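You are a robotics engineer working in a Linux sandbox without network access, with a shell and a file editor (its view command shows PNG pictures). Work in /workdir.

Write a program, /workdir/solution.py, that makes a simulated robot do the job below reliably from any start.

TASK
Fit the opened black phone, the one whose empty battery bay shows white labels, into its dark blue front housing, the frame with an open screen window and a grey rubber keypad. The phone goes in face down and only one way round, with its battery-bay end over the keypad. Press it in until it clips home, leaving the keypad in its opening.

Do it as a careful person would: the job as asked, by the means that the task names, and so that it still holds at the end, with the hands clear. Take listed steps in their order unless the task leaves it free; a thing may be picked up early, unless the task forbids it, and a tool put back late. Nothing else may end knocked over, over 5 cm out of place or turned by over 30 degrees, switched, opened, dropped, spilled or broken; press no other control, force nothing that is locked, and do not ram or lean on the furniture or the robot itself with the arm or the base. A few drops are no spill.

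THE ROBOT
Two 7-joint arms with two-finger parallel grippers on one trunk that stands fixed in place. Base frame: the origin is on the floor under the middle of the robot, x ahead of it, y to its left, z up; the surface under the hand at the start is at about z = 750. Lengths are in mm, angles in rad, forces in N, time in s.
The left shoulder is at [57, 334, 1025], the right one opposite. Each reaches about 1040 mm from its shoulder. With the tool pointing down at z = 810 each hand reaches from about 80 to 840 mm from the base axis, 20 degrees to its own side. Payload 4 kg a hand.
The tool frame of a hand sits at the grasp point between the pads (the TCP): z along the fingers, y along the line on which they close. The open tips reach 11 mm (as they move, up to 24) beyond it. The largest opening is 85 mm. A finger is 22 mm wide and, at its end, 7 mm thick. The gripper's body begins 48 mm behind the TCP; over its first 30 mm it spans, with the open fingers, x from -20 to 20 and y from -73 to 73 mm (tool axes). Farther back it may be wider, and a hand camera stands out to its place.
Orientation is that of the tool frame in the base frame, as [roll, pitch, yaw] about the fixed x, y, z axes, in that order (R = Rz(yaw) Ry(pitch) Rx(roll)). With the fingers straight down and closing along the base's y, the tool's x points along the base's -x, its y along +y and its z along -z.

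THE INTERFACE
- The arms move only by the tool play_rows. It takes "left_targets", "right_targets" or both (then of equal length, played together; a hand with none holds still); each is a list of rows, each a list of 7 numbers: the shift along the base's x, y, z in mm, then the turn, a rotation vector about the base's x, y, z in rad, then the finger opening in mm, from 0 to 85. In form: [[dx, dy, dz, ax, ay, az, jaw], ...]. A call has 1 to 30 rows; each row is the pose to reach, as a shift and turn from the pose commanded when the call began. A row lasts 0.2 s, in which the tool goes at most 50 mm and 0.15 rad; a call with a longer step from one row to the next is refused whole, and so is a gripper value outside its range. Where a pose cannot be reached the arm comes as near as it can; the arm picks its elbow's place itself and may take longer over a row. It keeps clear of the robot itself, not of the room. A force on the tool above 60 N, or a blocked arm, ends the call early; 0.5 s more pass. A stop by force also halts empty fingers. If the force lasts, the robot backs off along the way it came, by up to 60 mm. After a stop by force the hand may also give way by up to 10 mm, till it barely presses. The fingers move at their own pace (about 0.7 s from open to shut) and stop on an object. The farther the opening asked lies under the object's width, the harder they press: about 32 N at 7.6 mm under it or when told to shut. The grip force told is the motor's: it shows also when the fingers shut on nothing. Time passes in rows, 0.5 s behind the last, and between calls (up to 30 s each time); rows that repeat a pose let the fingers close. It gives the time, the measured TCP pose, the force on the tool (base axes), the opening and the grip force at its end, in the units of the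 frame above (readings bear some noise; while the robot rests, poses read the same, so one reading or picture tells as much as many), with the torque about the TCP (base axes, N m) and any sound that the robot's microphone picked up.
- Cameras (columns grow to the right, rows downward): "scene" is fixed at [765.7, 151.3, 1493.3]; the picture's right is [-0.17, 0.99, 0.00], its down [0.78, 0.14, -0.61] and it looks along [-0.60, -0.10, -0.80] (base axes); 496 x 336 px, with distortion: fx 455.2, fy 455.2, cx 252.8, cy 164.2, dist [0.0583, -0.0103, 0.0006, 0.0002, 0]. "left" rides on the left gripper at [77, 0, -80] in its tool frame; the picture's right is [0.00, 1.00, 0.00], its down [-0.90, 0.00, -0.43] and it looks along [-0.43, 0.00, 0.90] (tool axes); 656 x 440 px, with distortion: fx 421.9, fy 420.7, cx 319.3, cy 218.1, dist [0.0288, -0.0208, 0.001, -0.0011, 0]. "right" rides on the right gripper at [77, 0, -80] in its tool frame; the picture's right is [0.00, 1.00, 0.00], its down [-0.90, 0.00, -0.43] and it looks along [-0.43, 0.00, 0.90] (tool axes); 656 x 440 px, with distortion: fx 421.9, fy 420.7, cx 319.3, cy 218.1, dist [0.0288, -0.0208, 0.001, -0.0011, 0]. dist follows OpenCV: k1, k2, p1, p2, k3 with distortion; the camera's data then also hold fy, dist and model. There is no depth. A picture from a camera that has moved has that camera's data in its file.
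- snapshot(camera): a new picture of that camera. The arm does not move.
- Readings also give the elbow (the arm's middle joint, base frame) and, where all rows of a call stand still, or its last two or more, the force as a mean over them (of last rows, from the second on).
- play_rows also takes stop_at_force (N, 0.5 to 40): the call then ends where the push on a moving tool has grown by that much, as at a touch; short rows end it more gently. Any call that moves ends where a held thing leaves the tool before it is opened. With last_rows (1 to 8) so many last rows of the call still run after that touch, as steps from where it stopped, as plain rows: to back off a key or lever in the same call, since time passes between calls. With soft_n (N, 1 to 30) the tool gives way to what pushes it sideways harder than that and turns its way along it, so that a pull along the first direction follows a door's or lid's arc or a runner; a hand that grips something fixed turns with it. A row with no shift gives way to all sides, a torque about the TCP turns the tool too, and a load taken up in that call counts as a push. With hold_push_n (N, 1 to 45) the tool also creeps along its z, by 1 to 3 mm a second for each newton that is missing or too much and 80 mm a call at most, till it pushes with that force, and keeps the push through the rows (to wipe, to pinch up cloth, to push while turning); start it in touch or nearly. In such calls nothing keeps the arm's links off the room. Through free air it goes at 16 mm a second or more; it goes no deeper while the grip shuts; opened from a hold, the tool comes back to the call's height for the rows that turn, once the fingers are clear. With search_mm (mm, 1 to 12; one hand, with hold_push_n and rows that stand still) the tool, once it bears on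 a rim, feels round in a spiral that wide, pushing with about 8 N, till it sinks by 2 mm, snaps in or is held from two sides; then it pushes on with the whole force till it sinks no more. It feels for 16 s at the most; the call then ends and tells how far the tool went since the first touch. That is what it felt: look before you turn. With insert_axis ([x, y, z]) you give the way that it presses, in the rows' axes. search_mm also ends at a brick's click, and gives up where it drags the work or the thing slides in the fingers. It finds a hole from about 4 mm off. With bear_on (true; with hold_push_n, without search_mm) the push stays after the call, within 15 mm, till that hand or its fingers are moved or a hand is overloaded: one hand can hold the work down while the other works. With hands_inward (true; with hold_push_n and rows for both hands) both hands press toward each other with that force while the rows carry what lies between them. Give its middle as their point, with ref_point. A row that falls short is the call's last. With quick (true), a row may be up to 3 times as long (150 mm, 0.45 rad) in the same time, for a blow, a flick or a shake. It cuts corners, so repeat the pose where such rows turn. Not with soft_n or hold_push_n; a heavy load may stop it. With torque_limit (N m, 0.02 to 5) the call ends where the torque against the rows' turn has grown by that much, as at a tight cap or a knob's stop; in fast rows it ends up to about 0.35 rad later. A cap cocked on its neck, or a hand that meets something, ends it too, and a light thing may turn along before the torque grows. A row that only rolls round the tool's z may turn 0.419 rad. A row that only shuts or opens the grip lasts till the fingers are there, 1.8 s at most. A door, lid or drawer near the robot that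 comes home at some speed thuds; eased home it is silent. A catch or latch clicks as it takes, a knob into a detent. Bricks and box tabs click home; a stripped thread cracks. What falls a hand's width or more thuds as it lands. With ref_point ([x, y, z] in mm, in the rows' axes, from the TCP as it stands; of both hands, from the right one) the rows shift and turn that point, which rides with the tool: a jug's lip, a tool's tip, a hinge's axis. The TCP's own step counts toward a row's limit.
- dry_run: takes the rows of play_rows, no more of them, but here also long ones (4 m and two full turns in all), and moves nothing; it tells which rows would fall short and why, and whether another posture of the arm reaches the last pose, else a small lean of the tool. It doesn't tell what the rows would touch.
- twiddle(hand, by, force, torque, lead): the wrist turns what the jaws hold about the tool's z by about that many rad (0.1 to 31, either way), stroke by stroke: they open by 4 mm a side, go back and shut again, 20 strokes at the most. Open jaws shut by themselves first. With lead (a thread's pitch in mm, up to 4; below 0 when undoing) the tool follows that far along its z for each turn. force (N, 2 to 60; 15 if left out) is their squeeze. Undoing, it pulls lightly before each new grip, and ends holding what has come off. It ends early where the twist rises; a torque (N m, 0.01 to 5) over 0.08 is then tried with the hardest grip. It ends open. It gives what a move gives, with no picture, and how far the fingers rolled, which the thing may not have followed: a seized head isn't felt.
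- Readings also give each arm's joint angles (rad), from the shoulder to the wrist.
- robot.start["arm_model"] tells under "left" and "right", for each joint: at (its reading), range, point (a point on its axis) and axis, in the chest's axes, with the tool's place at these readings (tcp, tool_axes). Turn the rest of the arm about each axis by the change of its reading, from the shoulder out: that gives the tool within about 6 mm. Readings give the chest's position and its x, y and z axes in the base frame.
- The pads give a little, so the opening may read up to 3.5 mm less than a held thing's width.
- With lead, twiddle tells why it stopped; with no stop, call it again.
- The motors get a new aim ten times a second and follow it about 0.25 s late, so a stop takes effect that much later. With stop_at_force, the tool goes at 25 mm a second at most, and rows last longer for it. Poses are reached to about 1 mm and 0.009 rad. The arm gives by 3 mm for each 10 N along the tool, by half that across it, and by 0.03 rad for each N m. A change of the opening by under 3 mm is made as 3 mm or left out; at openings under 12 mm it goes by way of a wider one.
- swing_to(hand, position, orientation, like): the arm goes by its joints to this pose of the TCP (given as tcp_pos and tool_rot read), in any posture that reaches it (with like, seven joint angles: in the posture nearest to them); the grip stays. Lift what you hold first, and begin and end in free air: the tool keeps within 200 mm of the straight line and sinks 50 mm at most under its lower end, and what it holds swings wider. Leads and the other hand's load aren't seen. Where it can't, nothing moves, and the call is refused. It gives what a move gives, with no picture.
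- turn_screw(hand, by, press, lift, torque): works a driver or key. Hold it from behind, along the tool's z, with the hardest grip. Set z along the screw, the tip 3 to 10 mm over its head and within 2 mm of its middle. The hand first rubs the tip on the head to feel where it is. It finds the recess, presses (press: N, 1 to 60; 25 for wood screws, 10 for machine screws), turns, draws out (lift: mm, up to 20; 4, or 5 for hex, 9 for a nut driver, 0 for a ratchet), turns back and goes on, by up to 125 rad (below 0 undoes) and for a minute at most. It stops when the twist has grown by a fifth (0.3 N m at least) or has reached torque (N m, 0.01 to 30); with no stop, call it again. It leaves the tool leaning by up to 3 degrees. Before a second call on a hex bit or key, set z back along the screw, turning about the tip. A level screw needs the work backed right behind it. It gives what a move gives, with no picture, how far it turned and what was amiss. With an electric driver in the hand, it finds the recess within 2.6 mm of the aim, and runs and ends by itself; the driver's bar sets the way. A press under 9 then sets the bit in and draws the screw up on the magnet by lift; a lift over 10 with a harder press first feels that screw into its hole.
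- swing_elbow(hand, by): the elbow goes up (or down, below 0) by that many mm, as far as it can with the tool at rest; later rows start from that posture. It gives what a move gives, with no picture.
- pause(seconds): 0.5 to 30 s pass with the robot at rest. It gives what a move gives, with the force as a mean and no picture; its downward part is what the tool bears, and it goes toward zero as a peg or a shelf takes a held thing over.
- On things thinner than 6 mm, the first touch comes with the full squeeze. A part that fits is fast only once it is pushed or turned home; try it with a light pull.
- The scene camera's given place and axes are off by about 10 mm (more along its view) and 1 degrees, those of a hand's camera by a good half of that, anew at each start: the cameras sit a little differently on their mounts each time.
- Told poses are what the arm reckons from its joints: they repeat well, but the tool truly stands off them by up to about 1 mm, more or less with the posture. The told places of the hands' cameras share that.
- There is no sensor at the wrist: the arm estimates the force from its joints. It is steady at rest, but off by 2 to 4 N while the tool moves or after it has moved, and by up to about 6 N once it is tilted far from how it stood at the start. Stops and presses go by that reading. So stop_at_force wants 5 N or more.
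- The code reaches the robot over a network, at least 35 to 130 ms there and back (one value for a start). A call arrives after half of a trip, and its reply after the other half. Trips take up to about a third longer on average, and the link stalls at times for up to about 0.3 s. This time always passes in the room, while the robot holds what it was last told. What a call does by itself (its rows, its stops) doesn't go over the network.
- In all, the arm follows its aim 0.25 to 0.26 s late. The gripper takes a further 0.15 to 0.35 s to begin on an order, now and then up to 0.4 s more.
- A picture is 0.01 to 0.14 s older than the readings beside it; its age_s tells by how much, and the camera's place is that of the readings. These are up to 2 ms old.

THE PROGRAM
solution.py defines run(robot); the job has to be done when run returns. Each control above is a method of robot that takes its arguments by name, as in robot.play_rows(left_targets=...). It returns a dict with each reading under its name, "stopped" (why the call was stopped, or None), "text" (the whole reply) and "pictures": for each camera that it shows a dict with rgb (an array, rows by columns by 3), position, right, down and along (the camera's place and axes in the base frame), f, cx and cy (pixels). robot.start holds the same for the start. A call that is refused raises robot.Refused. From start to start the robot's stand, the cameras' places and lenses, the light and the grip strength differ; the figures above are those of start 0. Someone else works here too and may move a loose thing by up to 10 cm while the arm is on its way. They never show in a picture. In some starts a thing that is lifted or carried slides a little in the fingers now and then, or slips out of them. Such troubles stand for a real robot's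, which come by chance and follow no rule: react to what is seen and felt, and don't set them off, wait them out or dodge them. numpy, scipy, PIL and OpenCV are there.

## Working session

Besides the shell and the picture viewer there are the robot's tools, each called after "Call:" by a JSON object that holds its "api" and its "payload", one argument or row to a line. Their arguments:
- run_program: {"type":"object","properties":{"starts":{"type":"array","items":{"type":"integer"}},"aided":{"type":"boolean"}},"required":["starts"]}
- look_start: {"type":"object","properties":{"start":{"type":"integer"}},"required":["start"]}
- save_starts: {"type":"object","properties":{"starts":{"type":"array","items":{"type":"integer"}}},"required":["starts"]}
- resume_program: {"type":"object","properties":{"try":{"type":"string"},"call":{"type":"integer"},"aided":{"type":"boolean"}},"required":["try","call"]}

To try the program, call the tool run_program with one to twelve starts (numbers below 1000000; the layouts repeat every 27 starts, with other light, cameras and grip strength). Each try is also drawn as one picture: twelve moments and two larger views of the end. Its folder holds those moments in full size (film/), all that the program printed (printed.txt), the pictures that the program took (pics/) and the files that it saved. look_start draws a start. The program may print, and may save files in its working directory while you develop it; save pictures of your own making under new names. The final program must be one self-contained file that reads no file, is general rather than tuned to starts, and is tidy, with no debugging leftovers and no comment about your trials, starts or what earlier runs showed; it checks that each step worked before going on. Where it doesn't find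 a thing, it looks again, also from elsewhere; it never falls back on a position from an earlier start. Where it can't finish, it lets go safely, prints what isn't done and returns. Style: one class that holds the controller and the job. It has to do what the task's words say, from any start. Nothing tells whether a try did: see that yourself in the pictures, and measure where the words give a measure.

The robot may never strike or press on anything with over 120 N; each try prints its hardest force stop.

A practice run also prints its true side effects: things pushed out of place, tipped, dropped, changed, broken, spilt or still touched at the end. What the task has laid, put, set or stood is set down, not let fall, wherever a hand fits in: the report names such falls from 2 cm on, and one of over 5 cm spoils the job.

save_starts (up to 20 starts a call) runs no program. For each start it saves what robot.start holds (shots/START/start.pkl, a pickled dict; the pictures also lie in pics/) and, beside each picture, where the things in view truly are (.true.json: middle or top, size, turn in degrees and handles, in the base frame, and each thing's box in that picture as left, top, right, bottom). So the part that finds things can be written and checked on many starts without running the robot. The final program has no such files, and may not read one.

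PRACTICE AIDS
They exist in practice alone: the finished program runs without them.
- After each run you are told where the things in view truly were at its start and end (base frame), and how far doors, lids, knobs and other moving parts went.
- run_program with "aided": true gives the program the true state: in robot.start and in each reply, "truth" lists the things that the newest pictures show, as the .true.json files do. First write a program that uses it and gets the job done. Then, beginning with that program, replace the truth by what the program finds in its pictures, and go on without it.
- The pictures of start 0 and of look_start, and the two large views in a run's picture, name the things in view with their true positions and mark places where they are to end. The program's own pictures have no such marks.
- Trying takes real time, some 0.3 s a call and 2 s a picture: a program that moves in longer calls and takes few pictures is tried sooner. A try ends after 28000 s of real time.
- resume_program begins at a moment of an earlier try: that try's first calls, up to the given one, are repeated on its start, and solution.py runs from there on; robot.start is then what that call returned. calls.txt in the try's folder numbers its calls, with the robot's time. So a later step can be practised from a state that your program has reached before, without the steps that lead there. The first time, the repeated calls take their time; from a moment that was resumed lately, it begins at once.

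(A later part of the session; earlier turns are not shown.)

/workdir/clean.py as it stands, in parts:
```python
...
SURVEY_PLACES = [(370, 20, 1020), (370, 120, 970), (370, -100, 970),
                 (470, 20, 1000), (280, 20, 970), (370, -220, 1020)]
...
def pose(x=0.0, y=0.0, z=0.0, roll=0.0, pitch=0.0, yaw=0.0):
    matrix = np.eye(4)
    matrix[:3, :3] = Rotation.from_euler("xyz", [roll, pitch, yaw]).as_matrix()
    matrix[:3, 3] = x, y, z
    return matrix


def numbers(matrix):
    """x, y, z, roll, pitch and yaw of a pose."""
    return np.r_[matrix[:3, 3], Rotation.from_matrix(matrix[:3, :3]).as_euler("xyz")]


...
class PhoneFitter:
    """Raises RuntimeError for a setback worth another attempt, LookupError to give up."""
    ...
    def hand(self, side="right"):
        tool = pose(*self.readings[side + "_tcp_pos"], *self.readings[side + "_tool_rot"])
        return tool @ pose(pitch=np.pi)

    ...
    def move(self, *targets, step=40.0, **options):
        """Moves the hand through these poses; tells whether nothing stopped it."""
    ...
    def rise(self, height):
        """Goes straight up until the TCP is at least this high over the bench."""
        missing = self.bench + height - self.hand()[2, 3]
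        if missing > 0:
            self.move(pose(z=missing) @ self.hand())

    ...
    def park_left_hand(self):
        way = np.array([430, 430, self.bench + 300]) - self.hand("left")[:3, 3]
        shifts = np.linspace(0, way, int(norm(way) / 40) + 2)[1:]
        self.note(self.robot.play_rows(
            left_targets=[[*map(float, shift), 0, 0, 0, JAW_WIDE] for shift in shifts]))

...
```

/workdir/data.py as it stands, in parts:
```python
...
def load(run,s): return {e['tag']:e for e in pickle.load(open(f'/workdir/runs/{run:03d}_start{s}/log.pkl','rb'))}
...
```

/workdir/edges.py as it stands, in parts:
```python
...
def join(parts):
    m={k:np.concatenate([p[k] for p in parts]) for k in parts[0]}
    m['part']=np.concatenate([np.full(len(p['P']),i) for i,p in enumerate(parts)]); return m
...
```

View /workdir/runs/022_start125/film.png

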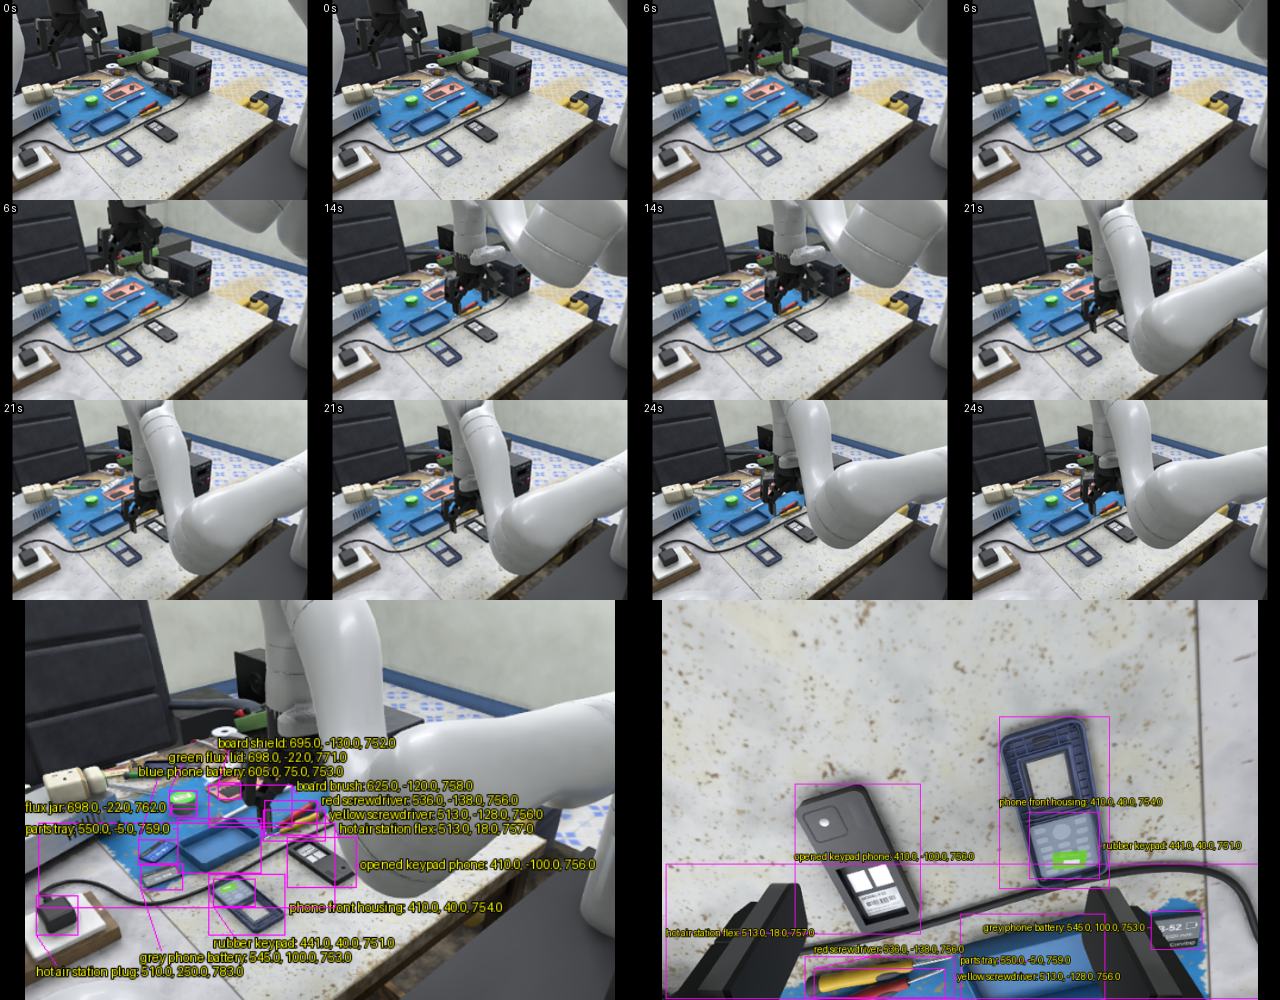

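```bash
cd /workdir && cat dev.py | head -80; cat > dbg_arm.py <<'EOF'


_orig_note = PhoneFitter.note
def _note(self, reply):
    h = numbers(pose(*reply["right_tcp_pos"], *reply["right_tool_rot"]) @ pose(pitch=np.pi))
    print("t", reply["time"], "hand", np.round(h, 2), "q", reply["right_joint angles"], "elbow", reply["right_elbow"], "stopped", reply["stopped"])
    t = reply["text"]
    extra = [l for l in t.split("\n") if not l.startswith(("left_", "right_", "time", "chest"))]
    if extra: print("    ", " | ".join(extra)[:400])
    _orig_note(self, reply)
PhoneFitter.note = _note
def run(robot):
    print("start", robot.start["right_tcp_pos"], robot.start["right_joint angles"], robot.start["right_elbow"], robot.start["chest position"])
    print([ (j["range"]) for j in robot.start["arm_model"]["right"]["joints"]] if "joints" in robot.start["arm_model"]["right"] else robot.start["arm_model"]["right"])
    PhoneFitter(robot).run()
EOF
cat clean.py dbg_arm.py > solution.py
```

```text
def _six(T):
    n = numbers(T); n[3:] *= 57.3
    return " ".join("%.1f" % v for v in n)
def _wrap(name):
    f = getattr(PhoneFitter, name)
    def g(self, *a, **k):
        r = f(self, *a, **k)
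        rel = _six(inv(self.housing) @ self.phone) if self.housing is not None else ""
        extra = "snap=%s" % self.snapped if name in ("press", "insert") else ""
        if name == "pull_test": rel = "G " + _six(self.in_hand)
        if name == "press": rel = ""
        if name == "gauge_tips": rel = "bench %.2f top %.2f err %.2f tcp %.2f" % (self.bench, self.phone[2,3]-self.bench, self.tip_error, self.tips_at(47,GRIP_DEPTH)[2,3])
        print("%.0f" % self.readings["time"], name, r, rel, extra)
        return r
    setattr(PhoneFitter, name, g)
for _n in ("finished", "gauge_tips", "insert", "press", "pull_test", "draw_clear"):
    _wrap(_n)
_note = PhoneFitter.note
def _n2(self, reply):
    if reply.get("heard") or reply.get("stopped"):
        print("   t=%.0f heard=%s stopped=%s z=%.1f w=%.1f" % (reply["time"], reply.get("heard"), str(reply.get("stopped"))[14:60], reply["right_tcp_pos"][2], reply["right_grip_width"]))
        open("texts.txt","a").write(reply["text"]+"\n=====\n")
    _note(self, reply)
PhoneFitter.note = _n2
```

Call:
{"api": "run_program", "payload": {
  "starts": [125]
}}

```text
start 125: the program ran to its end; ended at 24 s after 14 calls; force stops 0; side effects: none; picture: runs/023_start125/film.png
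truly, at the start (base frame, mm): phone front housing middle [410.0, 40.0, 754.0], turned 90.0 degrees; hot air station middle [545.0, -366.0, 817.0], turned -90.0 degrees; hot air heat knob middle [469.0, -352.0, 808.0], turned to -0.0 degrees (shut -120.0, open 120.0); hot air switch middle [474.0, -395.0, 807.0], turned to 12.0 degrees (shut 12.0, open -12.0); hot air handpiece middle [584.0, -288.0, 795.0], turned -180.0 degrees; hot air cradle middle [593.0, -288.0, 780.0], turned 90.0 degrees; hot air station plug middle [510.0, 250.0, 783.0], turned 90.0 degrees; rubber keypad middle [441.0, 40.0, 751.0], turned 90.0 degrees; grey phone battery middle [545.0, 100.0, 753.0], turned 172.0 degrees; hot air station flex middle [513.0, 18.0, 757.0]; red screwdriver middle [536.0, -138.0, 756.0], turned 98.0 degrees; yellow screwdriver middle [513.0, -128.0, 756.0], turned 87.0 degrees; loudspeaker module middle [705.0, -205.0, 752.0], turned 140.0 degrees; parts tray middle [550.0, -5.0, 759.0], turned 92.0 degrees; meter stand middle [787.0, -354.0, 768.0], turned to 0.0 degrees (shut 74.0, open 0.0); blue phone battery middle [605.0, 75.0, 753.0], turned -160.0 degrees
truly, at the end (base frame, mm): phone front housing middle [410.0, 40.0, 754.0], turned 90.0 degrees; opened keypad phone middle [410.0, -100.0, 756.0], turned 90.0 degrees; rubber keypad middle [441.0, 40.0, 751.0], turned 90.0 degrees; hot air station flex middle [513.0, 18.0, 757.0]; parts tray middle [550.0, -5.0, 759.0], turned 92.0 degrees; yellow screwdriver middle [513.0, -128.0, 756.0], turned 87.0 degrees; grey phone battery middle [545.0, 100.0, 753.0], turned 172.0 degrees; red screwdriver middle [536.0, -138.0, 756.0], turned 98.0 degrees; charging hub plug middle [510.0, 347.0, 783.0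], turned 90.0 degrees; blue phone battery middle [605.0, 75.0, 753.0], turned -160.0 degrees; hot air station plug middle [510.0, 250.0, 783.0], turned 90.0 degrees; board brush middle [625.0, -120.0, 758.0], turned 94.0 degrees; green flux lid middle [698.0, -22.0, 771.0], turned -100.0 degrees; flux jar middle [698.0, -22.0, 762.0], turned -100.0 degrees; alcohol dispenser middle [700.0, 500.0, 784.0], turned 90.0 degrees; board shield middle [695.0, -130.0, 752.0], turned 93.0 degrees
truly, parts that move: hot air heat knob turns from -120 (shut) to 120 (open) degrees: -0 at the start, -0 to -0 on the way, -0 at the end; hot air switch turns from 12 (shut) to -12 (open) degrees: 12 at the start, 12 to 12 on the way, 12 at the end; meter stand turns from 74 (shut) to 0 (open) degrees: 0 at the start, 0 to 0 on the way, 0 at the end
ne
     right joints allow a turn about the tool's z of: [0.0, -6.283]
t 7.3 hand [ 370.4   19.  1020.2   -0.     0.    -0. ] q [1.569, 1.061, 1.922, 1.466, -1.063, 1.927, -3.06] elbow [75.0, 40.1, 1225.1] stopped None
t 14.1 hand [361.  -30.2 899.6  -0.    0.   -0. ] q [1.593, 1.211, 1.843, 1.834, -1.147, 1.723, -2.819] elbow [64.2, 65.9, 1167.0] stopped None
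     right joints allow a turn about the tool's z of: [0.349, -6.283]
t 15.3 hand [361.1 -30.2 899.8  -0.    0.   -0. ] q [1.593, 1.211, 1.843, 1.833, -1.147, 1.723, -2.819] elbow [64.2, 65.9, 1167.0] stopped None
t 17.0 hand [ 3.507e+02 -5.960e+01  8.496e+02  1.000e-02  0.000e+00  6.100e-01] q [1.593, 1.19, 1.71, 1.988, -1.169, 1.545, -2.122] elbow [64.0, 63.1, 1174.9] stopped None
     right joints allow a turn about the tool's z of: [1.047, -6.283]
t 18.1 hand [ 3.509e+02 -5.950e+01  8.498e+02  0.000e+00  0.000e+00  6.000e-01] q [1.595, 1.192, 1.712, 1.988, -1.169, 1.545, -2.126] elbow [62.9, 62.9, 1175.0] stopped None
t 20.9 hand [ 3.504e+02 -1.590e+01  8.504e+02 -0.000e+00 -1.000e-02 -3.100e-01] q [1.539, 1.569, 2.079, 1.883, -1.396, 2.047, -3.068] elbow [87.9, 89.7, 1020.0] stopped None
     right hand out of reach, approached as far as the arm can: row 8 (row 8: joint 6, 7 at its end (1 is at the shoulder); short by 3.0 mm and 0.052 rad) | right joints allow a turn about the tool's z of: [0.0, -6.283]
t 21.8 hand [ 3.497e+02 -1.670e+01  8.503e+02 -0.000e+00 -0.000e+00 -3.100e-01] q [1.539, 1.567, 2.079, 1.888, -1.395, 2.046, -3.063] elbow [87.9, 89.7, 1020.0] stopped None
     right hand out of reach, approached as far as the arm can: row 1 (row 1: joint 6, 7 at its end (1 is at the shoulder); short by 6.0 mm and 0.087 rad) | right joints allow a turn about the tool's z of: [0.0, -6.283]
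t 22.6 hand [ 3.498e+02 -1.670e+01  8.503e+02 -0.000e+00 -0.000e+00 -3.100e-01] q [1.539, 1.567, 2.079, 1.888, -1.395, 2.046, -3.063] elbow [87.9, 89.7, 1020.0] stopped None
     right hand out of reach, approached as far as the arm can: row 1 (row 1: joint 6, 7 at its end (1 is at the shoulder); short by 6.0 mm and 0.087 rad) | right joints allow a turn about the tool's z of: [0.0, -6.283]
Not done: the hand falls short of its aim; the phone is not clipped into its housing.
t 24.4 hand [ 3.499e+02 -1.800e+01  8.997e+02  0.000e+00  0.000e+00 -3.100e-01] q [1.538, 1.45, 2.11, 1.831, -1.293, 2.053, -3.06] elbow [89.1, 88.1, 1070.0] stopped None
     right joints allow a turn about the tool's z of: [0.0, -6.283]
```

```bash
cd /workdir && head -c 3500 runs/023_start125/printed.txt; echo; python - <<'EOF'
import pickle,glob,numpy as np
for s in range(27):
    try: d=pickle.load(open(f'shots/{s}/start.pkl','rb'))
    except Exception as e: print(s,e); continue
    print(s, d['right_tcp_pos'], d['right_joint angles'], d['right_elbow'], '| L', d['left_tcp_pos'], d['left_joint angles'], d['left_elbow'])
EOF
```

```text
start [557.8, -351.4, 996.1] [0.478, 0.595, 0.909, 1.398, -0.468, 1.374, -2.705] [277.1, -226.0, 1370.0] [0.1, 0.1, 1024.8]
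{'at': [0.47805, 0.59498, 0.90949, 1.39853, -0.46722, 1.37288, -2.70509], 'range': [[-3.05433, 3.05433], [-2.19911, 2.19911], [-3.05433, 3.05433], [0.03491, 2.53073], [-3.05433, 3.05433], [-2.04204, 2.04204], [-3.05433, 3.05433]], 'point': [[60.0, -330.0, -128.4], [62.5, -334.8, 0.0], [170.1, -286.2, 174.2], [276.7, -226.5, 345.6], [463.7, -307.8, 301.7], [557.8, -351.6, 280.8], [557.8, -351.6, 113.4]], 'axis': [[0.0, 0.0, 1.0], [-0.4601, 0.8879, 0.0], [-0.4977, -0.2579, -0.8281], [0.2977, 0.8459, -0.4424], [-0.8879, 0.4156, 0.1972], [0.4238, 0.9058, -0.0009], [0.0008, 0.0006, 1.0]], 'slides': [False, False, False, False, False, False, False], 'tcp': [557.6, -351.6, -28.7], 'tool_axes': [[-1.0, 0.0011, 0.0008], [0.0011, 1.0, -0.0006], [-0.0008, -0.0006, -1.0]]}
t 2.6 hand [ 557.8 -351.5  995.9    0.     0.    -0. ] q [0.478, 0.595, 0.909, 1.398, -0.468, 1.374, -2.705] elbow [277.1, -226.0, 1370.0] stopped None
     left joints allow a turn about the tool's z of: [0.698, -6.283]
t 6.2 hand [ 370.5   19.  1020.2    0.     0.    -0. ] q [1.569, 1.061, 1.922, 1.466, -1.065, 1.929, -3.06] elbow [75.0, 40.1, 1225.1] stopped None
     right joints allow a turn about the tool's z of: [0.0, -6.283]
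t 7.3 hand [ 370.4   19.  1020.2   -0.     0.    -0. ] q [1.569, 1.061, 1.922, 1.466, -1.063, 1.927, -3.06] elbow [75.0, 40.1, 1225.1] stopped None
t 14.1 hand [361.  -30.2 899.6  -0.    0.   -0. ] q [1.593, 1.211, 1.843, 1.834, -1.147, 1.723, -2.819] elbow [64.2, 65.9, 1167.0] stopped None
     right joints allow a turn about the tool's z of: [0.349, -6.283]
t 15.3 hand [361.1 -30.2 899.8  -0.    0.   -0. ] q [1.593, 1.211, 1.843, 1.833, -1.147, 1.723, -2.819] elbow [64.2, 65.9, 1167.0] stopped None
t 17.0 hand [ 3.507e+02 -5.960e+01  8.496e+02  1.000e-02  0.000e+00  6.100e-01] q [1.593, 1.19, 1.71, 1.988, -1.169, 1.545, -2.122] elbow [64.0, 63.1, 1174.9] stopped None
     right joints allow a turn about the tool's z of: [1.047, -6.283]
t 18.1 hand [ 3.509e+02 -5.950e+01  8.498e+02  0.000e+00  0.000e+00  6.000e-01] q [1.595, 1.192, 1.712, 1.988, -1.169, 1.545, -2.126] elbow [62.9, 62.9, 1175.0] stopped None
t 20.9 hand [ 3.504e+02 -1.590e+01  8.504e+02 -0.000e+00 -1.000e-02 -3.100e-01] q [1.539, 1.569, 2.079, 1.883, -1.396, 2.047, -3.068] elbow [87.9, 89.7, 1020.0] stopped None
     right hand out of reach, approached as far as the arm can: row 8 (row 8: joint 6, 7 at its end (1 is at the shoulder); short by 3.0 mm and 0.052 rad) | right joints allow a turn about the tool's z of: [0.0, -6.283]
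t 21.8 hand [ 3.497e+02 -1.670e+01  8.503e+02 -0.000e+00 -0.000e+00 -3.100e-01] q [1.539, 1.567, 2.079, 1.888, -1.395, 2.046, -3.063] elbow [87.9, 89.7, 1020.0] stopped None
     right hand out of reach, approached as far as the arm can: row 1 (row 1: joint 6, 7 at its end (1 is at the shoulder); short by 6.0 mm and 0.087 rad) | right joints allow a turn about the tool's z of: [0.0, -6.283]
t 22.6 hand [ 3.498e+02 -1.670e+01  8.503e+02 -0.000e+00 -0.000e+00 -3.100e-01] q [1.539, 1.567, 2.079, 1.888, -1.395, 2.046, -3.063] elbow [87.9, 89.7, 1020.0] stopped None
     right hand out of reach, approached as far as the arm can: row 1 (row 1: joint 6, 7 at its end (1 is at the shoulder); short by 6.0 mm and 0.087 rad) | right joints allow a turn about the tool's z of: [0.0, -6.283]
Not done: the hand falls short of its aim; the phone is not cli
0 [535.7, -92.0, 993.4] [0.183, 0.628, -0.524, 1.232, 0.307, 1.358, 2.456] [301.7, -292.0, 1366.9] | L [516.8, 308.2, 970.3] [-0.625, 0.716, -1.197, 1.55, 0.677, 1.347, 2.496] [275.0, 497.0, 1346.0]
1 [480.0, -255.7, 1008.7] [-0.452, 0.471, -0.942, 1.58, 0.393, 1.292, 2.594] [223.9, -418.9, 1401.9] | L [522.6, 149.9, 961.4] [0.054, 0.571, -0.524, 1.44, 0.293, 1.208, 2.531] [285.0, 323.9, 1379.9]
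2 [507.4, -194.6, 1022.8] [-0.246, 0.55, -0.906, 1.408, 0.431, 1.389, 2.478] [267.0, -389.9, 1386.2] | L [538.1, 239.3, 938.1] [-0.323, 0.675, -0.873, 1.511, 0.538, 1.206, 2.506] [303.1, 419.1, 1355.9]
3 [528.0, -130.0, 977.2] [0.066, 0.597, -0.583, 1.36, 0.328, 1.281, 2.48] [293.9, -321.1, 1375.1] | L [530.9, 334.8, 965.6] [-0.7, 0.867, -1.389, 1.511, 0.853, 1.47, 2.433] [295.0, 543.0, 1302.1]
4 [473.3, -268.8, 1011.2] [-0.66, 0.691, -1.421, 1.597, 0.688, 1.452, 2.328] [262.1, -500.0, 1352.8] | L [527.0, 132.5, 950.8] [0.03, 0.634, -0.639, 1.414, 0.386, 1.22, 2.433] [306.1, 330.0, 1366.1]
5 [513.7, -177.6, 986.8] [-0.148, 0.569, -0.78, 1.45, 0.405, 1.286, 2.475] [280.0, -370.0, 1382.0] | L [486.0, 242.8, 985.9] [-0.457, 0.562, -1.044, 1.597, 0.503, 1.276, 2.471] [252.9, 435.0, 1384.0]
6 [447.5, -107.5, 1047.5] [0.079, 0.412, -0.668, 1.426, 0.255, 1.389, 2.391] [224.9, -323.9, 1411.9] | L [454.2, 298.2, 1044.7] [-0.764, 0.517, -1.318, 1.585, 0.503, 1.435, 2.548] [199.1, 477.0, 1394.1]
7 [490.3, -234.1, 1025.3] [-0.368, 0.482, -0.915, 1.494, 0.386, 1.354, 2.567] [234.9, -406.0, 1400.2] | L [509.9, 188.6, 1030.7] [-0.101, 0.482, -0.651, 1.381, 0.29, 1.374, 2.59] [249.9, 356.0, 1400.0]
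8 [507.9, -193.2, 958.0] [-0.201, 0.583, -0.801, 1.545, 0.438, 1.199, 2.464] [282.0, -382.9, 1378.1] | L [510.0, 186.9, 986.6] [-0.129, 0.532, -0.7, 1.473, 0.349, 1.262, 2.532] [266.9, 364.0, 1389.0]
9 [514.8, -174.0, 968.8] [-0.127, 0.586, -0.756, 1.478, 0.414, 1.241, 2.463] [286.9, -366.0, 1378.0] | L [510.9, 275.0, 1005.2] [-0.489, 0.571, -1.007, 1.492, 0.485, 1.346, 2.587] [252.9, 442.0, 1382.0]
10 [460.1, -289.4, 1036.9] [-0.754, 0.656, -1.489, 1.585, 0.654, 1.508, 2.381] [236.0, -510.0, 1362.0] | L [501.7, 207.9, 1006.1] [-0.188, 0.483, -0.712, 1.48, 0.321, 1.295, 2.587] [247.0, 373.0, 1399.1]
11 [521.7, -151.6, 1003.6] [-0.003, 0.555, -0.634, 1.356, 0.328, 1.335, 2.51] [278.0, -336.9, 1385.2] | L [536.7, 323.7, 994.6] [0.541, 0.531, 0.859, 1.48, -0.407, 1.316, -2.789] [250.1, 225.1, 1385.0]
12 [522.8, -147.8, 944.6] [-0.049, 0.641, -0.719, 1.461, 0.436, 1.204, 2.412] [308.0, -348.8, 1363.9] | L [485.2, 380.5, 1016.4] [0.625, 0.464, 1.124, 1.604, -0.428, 1.346, -2.587] [221.9, 224.1, 1399.0]
13 [511.2, -281.7, 1046.9] [-0.527, 0.564, -1.089, 1.396, 0.494, 1.473, 2.601] [245.2, -447.9, 1383.9] | L [592.0, 210.4, 945.8] [-0.197, 0.787, -0.846, 1.265, 0.578, 1.335, 2.513] [347.0, 395.1, 1325.1]
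14 [499.3, -214.6, 1023.8] [-0.29, 0.503, -0.873, 1.456, 0.387, 1.361, 2.543] [248.0, -394.2, 1395.9] | L [587.5, 219.8, 953.3] [-0.309, 0.874, -1.124, 1.274, 0.773, 1.44, 2.395] [360.9, 436.1, 1299.1]
15 [497.8, -217.4, 975.9] [-0.265, 0.527, -0.805, 1.564, 0.396, 1.222, 2.532] [258.0, -392.0, 1390.9] | L [527.4, 129.6, 952.8] [-0.026, 0.67, -0.766, 1.401, 0.469, 1.255, 2.367] [317.9, 343.9, 1356.7]
16 [439.1, -136.7, 1045.3] [0.009, 0.358, -0.654, 1.501, 0.22, 1.356, 2.463] [203.9, -335.1, 1420.0] | L [507.3, 194.7, 1031.4] [-0.124, 0.475, -0.665, 1.393, 0.293, 1.372, 2.597] [246.1, 359.9, 1400.9]
17 [493.3, -227.9, 1031.7] [-0.443, 0.574, -1.136, 1.463, 0.52, 1.431, 2.442] [258.1, -434.1, 1381.0] | L [516.3, 169.3, 1022.2] [-0.113, 0.548, -0.771, 1.353, 0.38, 1.388, 2.491] [272.9, 361.9, 1385.9]
18 [542.8, -220.3, 964.6] [-0.295, 0.681, -0.925, 1.431, 0.55, 1.299, 2.471] [306.8, -413.0, 1355.0] | L [497.3, 218.5, 1002.5] [-0.216, 0.471, -0.712, 1.513, 0.314, 1.276, 2.608] [241.0, 377.1, 1402.0]
19 [474.6, -265.0, 1043.1] [-0.641, 0.627, -1.384, 1.517, 0.616, 1.503, 2.395] [246.9, -482.9, 1369.9] | L [497.6, 218.0, 1042.7] [-0.171, 0.424, -0.641, 1.421, 0.253, 1.381, 2.667] [226.2, 364.9, 1410.1]
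20 [442.1, -126.6, 1043.6] [0.031, 0.38, -0.663, 1.482, 0.236, 1.36, 2.433] [212.9, -332.1, 1416.8] | L [560.2, 312.3, 986.4] [-0.48, 0.682, -0.955, 1.365, 0.553, 1.372, 2.669] [288.0, 458.0, 1354.9]
21 [488.0, -239.0, 983.6] [-0.365, 0.506, -0.874, 1.595, 0.405, 1.232, 2.557] [243.9, -408.1, 1395.1] | L [529.6, 122.2, 957.1] [0.101, 0.62, -0.545, 1.379, 0.325, 1.232, 2.47] [300.9, 312.0, 1369.0]
22 [496.9, -219.8, 972.0] [-0.274, 0.529, -0.806, 1.578, 0.4, 1.208, 2.534] [258.0, -392.9, 1391.0] | L [491.3, 231.3, 992.7] [-0.251, 0.461, -0.712, 1.562, 0.312, 1.239, 2.63] [236.0, 382.0, 1403.9]
23 [558.7, -307.8, 956.8] [-0.564, 0.843, -1.227, 1.424, 0.791, 1.421, 2.477] [317.0, -504.0, 1308.8] | L [524.2, 143.0, 968.6] [-0.028, 0.618, -0.709, 1.407, 0.407, 1.265, 2.431] [300.0, 344.2, 1369.9]
24 [504.0, -202.9, 985.0] [-0.257, 0.559, -0.864, 1.511, 0.435, 1.272, 2.48] [270.1, -392.8, 1384.1] | L [490.0, 235.3, 1010.4] [-0.426, 0.539, -1.031, 1.527, 0.471, 1.342, 2.492] [249.0, 424.9, 1388.0]
25 [435.5, -147.6, 1047.2] [-0.058, 0.347, -0.712, 1.52, 0.23, 1.358, 2.468] [198.9, -345.0, 1422.1] | L [508.2, 192.5, 1037.2] [-0.22, 0.531, -0.869, 1.368, 0.401, 1.424, 2.503] [261.9, 383.0, 1390.1]
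26 [512.9, -180.7, 987.0] [-0.173, 0.576, -0.817, 1.456, 0.426, 1.292, 2.461] [280.8, -376.0, 1380.1] | L [480.0, 254.7, 993.7] [-0.333, 0.424, -0.735, 1.614, 0.298, 1.218, 2.681] [217.9, 391.9, 1410.0]
```

Call:
{"api": "save_starts", "payload": {
  "starts": [201,203,205,207,209,211,213,215,217,219,221,223,225,227,229,231,233,235,237,239]
}}

```text
shots/201: start.pkl, pics/000_scene.true.json, pics/000_right.true.json, pics/000_left.true.json
shots/203: start.pkl, pics/000_scene.true.json, pics/000_right.true.json, pics/000_left.true.json
shots/205: start.pkl, pics/000_scene.true.json, pics/000_right.true.json, pics/000_left.true.json
shots/207: start.pkl, pics/000_scene.true.json, pics/000_right.true.json, pics/000_left.true.json
shots/209: start.pkl, pics/000_scene.true.json, pics/000_right.true.json, pics/000_left.true.json
shots/211: start.pkl, pics/000_scene.true.json, pics/000_right.true.json, pics/000_left.true.json
shots/213: start.pkl, pics/000_scene.true.json, pics/000_right.true.json, pics/000_left.true.json
shots/215: start.pkl, pics/000_scene.true.json, pics/000_right.true.json, pics/000_left.true.json
shots/217: start.pkl, pics/000_scene.true.json, pics/000_right.true.json, pics/000_left.true.json
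shots/219: start.pkl, pics/000_scene.true.json, pics/000_right.true.json, pics/000_left.true.json
shots/221: start.pkl, pics/000_scene.true.json, pics/000_right.true.json, pics/000_left.true.json
shots/223: start.pkl, pics/000_scene.true.json, pics/000_right.true.json, pics/000_left.true.json
shots/225: start.pkl, pics/000_scene.true.json, pics/000_right.true.json, pics/000_left.true.json
shots/227: start.pkl, pics/000_scene.true.json, pics/000_right.true.json, pics/000_left.true.json
shots/229: start.pkl, pics/000_scene.true.json, pics/000_right.true.json, pics/000_left.true.json
shots/231: start.pkl, pics/000_scene.true.json, pics/000_right.true.json, pics/000_left.true.json
shots/233: start.pkl, pics/000_scene.true.json, pics/000_right.true.json, pics/000_left.true.json
shots/235: start.pkl, pics/000_scene.true.json, pics/000_right.true.json, pics/000_left.true.json
shots/237: start.pkl, pics/000_scene.true.json, pics/000_right.true.json, pics/000_left.true.json
shots/239: start.pkl, pics/000_scene.true.json, pics/000_right.true.json, pics/000_left.true.json
```

```bash
cd /workdir && python - <<'EOF'
import pickle,glob,numpy as np,json,os
for s in range(201,240,2):
    try: d=pickle.load(open(f'shots/{s}/start.pkl','rb'))
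    except Exception as e: print(s,e); continue
    print(s, d['right_tcp_pos'], d['right_joint angles'], '| L', d['left_tcp_pos'], d['left_joint angles'][2], d['left_joint angles'][6])
# tallest things
tops={}
for f in glob.glob('shots/*/pics/*.true.json'):
    j=json.load(open(f))
    items=j if isinstance(j,list) else j.get('things',j)
    for t in items:
        try:
            m=t.get('middle') or t.get('top'); tops[t['name']]=(m, t.get('size'))
        except Exception as e: pass
for k,v in sorted(tops.items(), key=lambda kv:-kv[1][0][2])[:12]: print(k,v)
EOF
```

```text
201 [451.6, -83.8, 1045.4] [0.288, 0.408, -0.412, 1.382, 0.162, 1.382, 2.443] | L [493.4, 386.0, 991.9] 1.274 -2.44
203 [512.4, -181.0, 1024.4] [-0.171, 0.545, -0.826, 1.374, 0.398, 1.393, 2.492] | L [469.4, 273.9, 1009.4] -1.052 2.585
205 [443.7, -120.6, 1046.9] [0.051, 0.386, -0.656, 1.461, 0.237, 1.374, 2.424] | L [479.8, 255.1, 1034.4] -1.031 2.571
207 [503.7, -204.7, 1001.9] [-0.272, 0.545, -0.885, 1.48, 0.428, 1.318, 2.492] | L [552.9, 281.2, 947.6] -1.192 2.424
209 [491.7, -232.0, 979.5] [-0.33, 0.515, -0.85, 1.588, 0.405, 1.223, 2.546] | L [494.8, 224.5, 1010.6] -0.689 2.641
211 [535.7, -251.7, 952.1] [-0.4, 0.695, -0.99, 1.499, 0.595, 1.269, 2.48] | L [559.9, 262.6, 938.0] -0.73 2.641
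213 [511.4, -183.7, 1031.8] [-0.166, 0.529, -0.806, 1.363, 0.379, 1.407, 2.512] | L [551.7, 297.2, 968.9] -0.67 2.768
215 [503.5, -205.3, 1032.8] [-0.344, 0.583, -1.066, 1.408, 0.508, 1.442, 2.428] | L [538.5, 321.6, 963.8] 0.824 -2.78
217 [530.3, -292.2, 1005.4] [-0.496, 0.607, -0.993, 1.433, 0.51, 1.372, 2.627] | L [575.5, 248.8, 959.1] -0.89 2.559
219 [527.6, -129.0, 998.3] [0.016, 0.606, -0.695, 1.316, 0.38, 1.351, 2.44] | L [436.6, 324.3, 1047.2] 1.265 2.208
221 [517.4, -164.1, 976.2] [-0.094, 0.59, -0.74, 1.438, 0.4, 1.271, 2.468] | L [504.8, 201.3, 971.1] -0.712 2.541
223 [559.9, -281.1, 948.9] [-0.478, 0.801, -1.114, 1.428, 0.719, 1.353, 2.478] | L [509.5, 188.8, 1020.6] -0.634 2.592
225 [520.6, -155.7, 984.1] [-0.079, 0.597, -0.752, 1.405, 0.41, 1.299, 2.445] | L [549.1, 303.2, 961.1] -0.714 2.751
227 [508.7, -191.1, 1039.9] [-0.223, 0.536, -0.888, 1.36, 0.412, 1.436, 2.494] | L [492.0, 231.0, 991.9] -1.033 2.457
229 [561.5, -304.9, 957.4] [-0.56, 0.862, -1.253, 1.412, 0.815, 1.438, 2.459] | L [516.7, 168.0, 946.3] -0.52 2.552
231 [522.7, -308.9, 980.8] [-0.546, 0.613, -0.99, 1.515, 0.524, 1.297, 2.639] | L [499.6, 213.7, 972.4] -0.759 2.545
233 [557.8, -287.6, 967.7] [-0.489, 0.763, -1.101, 1.405, 0.679, 1.379, 2.519] | L [513.5, 177.2, 1036.2] -0.62 2.585
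235 [485.3, -245.1, 1008.7] [-0.407, 0.482, -0.918, 1.553, 0.391, 1.3, 2.576] | L [503.4, 204.8, 989.1] -0.609 2.616
237 [550.0, -300.6, 968.5] [-0.534, 0.754, -1.121, 1.435, 0.679, 1.374, 2.534] | L [515.0, 173.9, 1022.5] -0.456 2.639
239 [492.9, -229.5, 1032.9] [-0.351, 0.485, -0.911, 1.463, 0.384, 1.381, 2.566] | L [508.2, 191.8, 1030.8] -0.656 2.595Traceback (most recent call last):
  File "<stdin>", line 15, in <module>
  File "<stdin>", line 15, in <lambda>
TypeError: 'NoneType' object is not subscriptable
```

```bash
cd /workdir && python - <<'EOF'
import glob,json
tops={}
for f in glob.glob('shots/*/pics/*.true.json'):
    j=json.load(open(f))
    items=j if isinstance(j,list) else j.get('things',j)
    for t in items:
        tops[t['name']]=t
print(list(tops.values())[0])
rows=[]
for k,t in tops.items():
    m=t.get('middle') or t.get('top') or t.get('position')
    rows.append((k,{a:b for a,b in t.items() if a not in('name','box')}))
for r in rows:
    s=str(r)
    if any(w in r[0] for w in ('station','adaptor','dispenser','lamp','microscope','meter','iron','cradle','handpiece')): print(s[:220])
EOF
cat > dbg_arm2.py <<'EOF'


def run(robot):
    f = PhoneFitter(robot)
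    def show(tag):
        r = f.readings
        print(tag, r["time"], np.round(numbers(f.hand()), 2).tolist(), r["right_joint angles"], r["right_elbow"], r["stopped"])
    show("start")
    f.park_left_hand()
    f.rise(220)
    f.move(pose(*SURVEY_PLACES[0]))
    show("survey")
    for x, y, z in [(400, -100, 790), (400, 90, 790), (350, 60, 850)]:
        f.move(pose(x, y, z + 40)); show("work")
EOF
cat clean.py dbg_arm2.py > solution.py
```

```text
{'name': 'phone front housing', 'centre': [410.0, 40.0, 754.0], 'size': [52.0, 119.0, 7.0], 'yaw': 90.0, 'tilt': 0, 'foot_top_z': [750.0, 757.0], 'box': [79, -12, 179, 56]}
('hot air station', {'centre': [545.0, -366.0, 817.0], 'size': [100.0, 136.0, 135.0], 'yaw': -90.0, 'tilt': 0, 'foot_top_z': [750.0, 885.0]})
('hot air handpiece', {'centre': [584.0, -288.0, 795.0], 'size': [184.0, 32.0, 32.0], 'yaw': -180.0, 'tilt': 15, 'foot_top_z': [756.0, 834.0]})
('hot air cradle', {'centre': [593.0, -288.0, 780.0], 'size': [44.0, 128.0, 60.0], 'yaw': 90.0, 'tilt': 0, 'foot_top_z': [750.0, 810.0]})
('hot air station plug', {'centre': [510.0, 250.0, 783.0], 'size': [36.0, 40.0, 43.0], 'yaw': 90.0, 'tilt': 0, 'foot_top_z': [761.0, 804.0]})
('cream socket adaptor', {'centre': [739.0, 133.0, 841.0], 'size': [84.0, 54.0, 38.0], 'yaw': 80.0, 'tilt': 0, 'foot_top_z': [822.0, 860.0]})
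('hot air station flex', {'centre': [513.0, 18.0, 757.0], 'corners': [[485.0, -315.0, 764.0], [485.0, -315.0, 764.0], [623.0, 224.0, 756.0], [543.0, 250.0, 794.0]], 'top_z': 794.0})
('soldering station plug', {'centre': [510.0, 641.0, 783.0], 'size': [36.0, 40.0, 43.0], 'yaw': 90.0, 'tilt': 0, 'foot_top_z': [761.0, 804.0]})
('meter stand', {'centre': [787.0, -354.0, 768.0], 'moves': 'turns', 'axis': [-0.16, 0.99, 0.0], 'pivot': [813.0, -350.0, 800.0], 'now': 0.0, 'shut_open': [74.0, 0.0]})
```

Call:
{"api": "run_program", "payload": {
  "starts": [0,4,23]
}}

```text
start 0: the program ran to its end; ended at 8 s after 5 calls; force stops 0; side effects: none; picture: runs/025_start0/film.png
truly, at the start (base frame, mm): phone front housing middle [410.0, 140.0, 754.0], turned 90.0 degrees; hot air station plug middle [510.0, 350.0, 783.0], turned 90.0 degrees; charging hub plug middle [510.0, 447.0, 783.0], turned 90.0 degrees; hot air handpiece middle [584.0, -188.0, 795.0], turned -180.0 degrees; red screwdriver middle [536.0, -38.0, 756.0], turned 98.0 degrees; yellow screwdriver middle [513.0, -28.0, 756.0], turned 87.0 degrees; grey phone battery middle [545.0, 200.0, 753.0], turned 172.0 degrees; hot air station middle [545.0, -266.0, 817.0], turned -90.0 degrees; hot air heat knob middle [469.0, -252.0, 808.0], turned to -0.0 degrees (shut -120.0, open 120.0); board brush middle [625.0, -20.0, 758.0], turned 94.0 degrees; hot air cradle middle [593.0, -188.0, 780.0], turned 90.0 degrees; cream socket adaptor middle [739.0, 233.0, 841.0], turned 80.0 degrees; blue phone battery middle [605.0, 175.0, 753.0], turned -160.0 degrees; steel power unit middle [730.0, 311.0, 786.0], turned 107.0 degrees; hot air switch middle [474.0, -295.0, 807.0], turned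 to 12.0 degrees (shut 12.0, open -12.0); hot air station flex middle [513.0, 118.0, 757.0]
truly, at the end (base frame, mm): phone front housing middle [410.0, 140.0, 754.0], turned 90.0 degrees; opened keypad phone middle [410.0, 0.0, 756.0], turned 90.0 degrees; rubber keypad middle [441.0, 140.0, 751.0], turned 90.0 degrees; hot air station flex middle [513.0, 118.0, 757.0]; yellow screwdriver middle [513.0, -28.0, 756.0], turned 87.0 degrees; parts tray middle [550.0, 95.0, 759.0], turned 92.0 degrees; red screwdriver middle [536.0, -38.0, 756.0], turned 98.0 degrees; charging hub plug middle [510.0, 447.0, 783.0], turned 90.0 degrees; grey phone battery middle [545.0, 200.0, 753.0], turned 172.0 degrees; hot air station plug middle [510.0, 350.0, 783.0], turned 90.0 degrees; black phone charger middle [510.0, 544.0, 792.0], turned 90.0 degrees; blue phone battery middle [605.0, 175.0, 753.0], turned -160.0 degrees; board brush middle [625.0, -20.0, 758.0], turned 94.0 degrees; hot air handpiece middle [584.0, -188.0, 795.0], turned -180.0 degrees; green flux lid middle [698.0, 78.0, 771.0], turned -100.0 degrees; hot air cradle middle [593.0, -188.0, 780.0], turned 90.0 degrees
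truly, parts that move: hot air heat knob turns from -120 (shut) to 120 (open) degrees: -0 at the start, -0 to -0 on the way, -0 at the end; hot air switch turns from 12 (shut) to -12 (open) degrees: 12 at the start, 12 to 12 on the way, 12 at the end
start 0.0 [535.7, -92.0, 993.4, -0.0, 0.0, -0.0] [0.183, 0.628, -0.524, 1.232, 0.307, 1.358, 2.456] [301.7, -292.0, 1366.9] None
survey 3.3 [369.4, 20.2, 1020.3, -0.0, -0.0, -0.0] [0.471, 0.466, -0.592, 1.421, 0.265, 1.333, 2.065] [227.9, -251.1, 1401.9] None
work 5.2 [400.4, -100.1, 829.4, 0.0, 0.0, 0.0] [0.253, 0.6, -0.483, 1.922, 0.407, 0.719, 2.168] [289.3, -277.1, 1374.0] None
work 6.8 [399.9, 90.3, 829.7, -0.0, 0.0, -0.0] [0.639, 0.817, -0.445, 1.442, 0.389, 0.974, 1.958] [307.9, -153.0, 1314.7] None
work 7.9 [350.7, 59.7, 890.8, 0.0, -0.0, -0.0] [0.614, 0.628, -0.501, 1.597, 0.342, 1.0, 1.922] [264.0, -194.0, 1367.3] None

start 4: the program ran to its end; ended at 12 s after 5 calls; force stops 0; side effects: none; picture: runs/025_start4/film.png
truly, at the start (base frame, mm): phone front housing middle [410.0, 40.0, 754.0], turned 90.0 degrees; hot air station plug middle [510.0, 250.0, 783.0], turned 90.0 degrees; grey phone battery middle [545.0, 100.0, 753.0], turned 172.0 degrees; hot air heat knob middle [469.0, -352.0, 808.0], turned to -0.0 degrees (shut -120.0, open 120.0); blue phone battery middle [605.0, 75.0, 753.0], turned -160.0 degrees; hot air station flex middle [513.0, 18.0, 757.0]; hot air station middle [545.0, -366.0, 817.0], turned -90.0 degrees; rubber keypad middle [441.0, 40.0, 751.0], turned 90.0 degrees; cream socket adaptor middle [739.0, 133.0, 841.0], turned 80.0 degrees; hot air switch middle [474.0, -395.0, 807.0], turned to 12.0 degrees (shut 12.0, open -12.0); parts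 tray middle [550.0, -5.0, 759.0], turned 92.0 degrees; hot air handpiece middle [584.0, -288.0, 795.0], turned -180.0 degrees; charging hub plug middle [510.0, 347.0, 783.0], turned 90.0 degrees; steel power unit middle [730.0, 212.0, 786.0], turned 107.0 degrees; hot air cradle middle [593.0, -288.0, 780.0], turned 90.0 degrees; yellow screwdriver middle [513.0, -128.0, 756.0], turned 87.0 degrees
truly, at the end (base frame, mm): phone front housing middle [410.0, 40.0, 754.0], turned 90.0 degrees; rubber keypad middle [441.0, 40.0, 751.0], turned 90.0 degrees; hot air station flex middle [513.0, 18.0, 757.0]; opened keypad phone middle [410.0, -100.0, 756.0], turned 90.0 degrees; grey phone battery middle [545.0, 100.0, 753.0], turned 172.0 degrees; parts tray middle [550.0, -5.0, 759.0], turned 92.0 degrees; hot air station plug middle [510.0, 250.0, 783.0], turned 90.0 degrees; charging hub plug middle [510.0, 347.0, 783.0], turned 90.0 degrees; blue phone battery middle [605.0, 75.0, 753.0], turned -160.0 degrees; yellow screwdriver middle [513.0, -128.0, 756.0], turned 87.0 degrees; red screwdriver middle [536.0, -138.0, 756.0], turned 98.0 degrees; board brush middle [625.0, -120.0, 758.0], turned 94.0 degrees; cream socket adaptor middle [739.0, 133.0, 841.0], turned 80.0 degrees; board shield middle [695.0, -130.0, 752.0], turned 93.0 degrees; steel power unit middle [730.0, 212.0, 786.0], turned 107.0 degrees; hot air handpiece middle [584.0, -288.0, 795.0], turned -180.0 degrees
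truly, parts that move: hot air heat knob turns from -120 (shut) to 120 (open) degrees: -0 at the start, -0 to -0 on the way, -0 at the end; hot air switch turns from 12 (shut) to -12 (open) degrees: 12 at the start, 12 to 12 on the way, 12 at the end
start 0.0 [473.3, -268.8, 1011.2, 0.0, -0.0, -0.0] [-0.66, 0.691, -1.421, 1.597, 0.688, 1.452, 2.328] [262.1, -500.0, 1352.8] None
survey 5.5 [370.4, 18.3, 1020.0, 0.0, -0.0, -0.0] [0.187, 0.679, -1.216, 1.415, 0.635, 1.473, 1.756] [317.1, -290.9, 1356.0] None
work 8.1 [399.6, -98.2, 830.5, -0.0, 0.0, 0.0] [-0.068, 0.84, -1.073, 1.904, 0.902, 0.986, 1.709] [367.8, -359.8, 1309.9] None
work 10.4 [400.5, 88.9, 829.7, -0.0, 0.0, -0.0] [0.394, 1.005, -0.995, 1.435, 0.873, 1.182, 1.628] [388.1, -201.9, 1255.2] None
work 12.3 [349.1, 61.3, 889.8, -0.0, 0.0, 0.0] [0.346, 0.843, -1.073, 1.578, 0.78, 1.203, 1.567] [354.8, -233.0, 1309.0] None

start 23: the program ran to its end; ended at 14 s after 6 calls; force stops 0; side effects: none; picture: runs/025_start23/film.png
truly, at the start (base frame, mm): phone front housing middle [410.0, 40.0, 754.0], turned 90.0 degrees; hot air station middle [545.0, -366.0, 817.0], turned -90.0 degrees; hot air handpiece middle [584.0, -288.0, 795.0], turned -180.0 degrees; hot air heat knob middle [469.0, -352.0, 808.0], turned to -0.0 degrees (shut -120.0, open 120.0); hot air switch middle [474.0, -395.0, 807.0], turned to 12.0 degrees (shut 12.0, open -12.0); hot air cradle middle [593.0, -288.0, 780.0], turned 90.0 degrees; hot air station plug middle [510.0, 250.0, 783.0], turned 90.0 degrees; grey phone battery middle [545.0, 100.0, 753.0], turned 172.0 degrees; blue phone battery middle [605.0, 75.0, 753.0], turned -160.0 degrees; hot air station flex middle [513.0, 18.0, 757.0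]; red screwdriver middle [536.0, -138.0, 756.0], turned 98.0 degrees; cream socket adaptor middle [739.0, 133.0, 841.0], turned 80.0 degrees; rubber keypad middle [441.0, 40.0, 751.0], turned 90.0 degrees; yellow screwdriver middle [513.0, -128.0, 756.0], turned 87.0 degrees; parts tray middle [550.0, -5.0, 759.0], turned 92.0 degrees; charging hub plug middle [510.0, 347.0, 783.0], turned 90.0 degrees
truly, at the end (base frame, mm): phone front housing middle [410.0, 40.0, 754.0], turned 90.0 degrees; rubber keypad middle [441.0, 40.0, 751.0], turned 90.0 degrees; hot air station flex middle [513.0, 18.0, 757.0]; opened keypad phone middle [410.0, -100.0, 756.0], turned 90.0 degrees; grey phone battery middle [545.0, 100.0, 753.0], turned 172.0 degrees; parts tray middle [550.0, -5.0, 759.0], turned 92.0 degrees; hot air station plug middle [510.0, 250.0, 783.0], turned 90.0 degrees; charging hub plug middle [510.0, 347.0, 783.0], turned 90.0 degrees; blue phone battery middle [605.0, 75.0, 753.0], turned -160.0 degrees; yellow screwdriver middle [513.0, -128.0, 756.0], turned 87.0 degrees; red screwdriver middle [536.0, -138.0, 756.0], turned 98.0 degrees; board brush middle [625.0, -120.0, 758.0], turned 94.0 degrees; green flux lid middle [698.0, -22.0, 771.0], turned -100.0 degrees; flux jar middle [698.0, -22.0, 762.0], turned -100.0 degrees; cream socket adaptor middle [739.0, 133.0, 841.0], turned 80.0 degrees; board shield middle [695.0, -130.0, 752.0], turned 93.0 degrees
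truly, parts that move: hot air heat knob turns from -120 (shut) to 120 (open) degrees: -0 at the start, -0 to -0 on the way, -0 at the end; hot air switch turns from 12 (shut) to -12 (open) degrees: 12 at the start, 12 to 12 on the way, 12 at the end; meter stand turns from 74 (shut) to 0 (open) degrees: 0 at the start, 0 to 0 on the way, 0 at the end
start 0.0 [558.7, -307.8, 956.8, 0.0, 0.0, 0.0] [-0.564, 0.843, -1.227, 1.424, 0.791, 1.421, 2.477] [317.0, -504.0, 1308.8] None
survey 6.5 [369.6, 20.7, 1019.4, -0.01, 0.0, -0.0] [0.213, 0.665, -1.169, 1.407, 0.609, 1.466, 1.775] [311.2, -285.0, 1360.1] None
work 9.1 [399.7, -99.3, 831.1, 0.0, 0.0, 0.0] [-0.065, 0.815, -1.042, 1.909, 0.873, 0.955, 1.74] [361.0, -358.2, 1317.0] None
work 11.5 [402.0, 88.0, 829.8, 0.01, 0.0, 0.0] [0.394, 0.991, -0.972, 1.442, 0.852, 1.157, 1.644] [385.9, -203.0, 1259.0] None
work 13.5 [349.1, 61.0, 888.8, -0.0, 0.0, 0.0] [0.358, 0.833, -1.045, 1.576, 0.759, 1.192, 1.583] [351.1, -231.0, 1312.0] None
```

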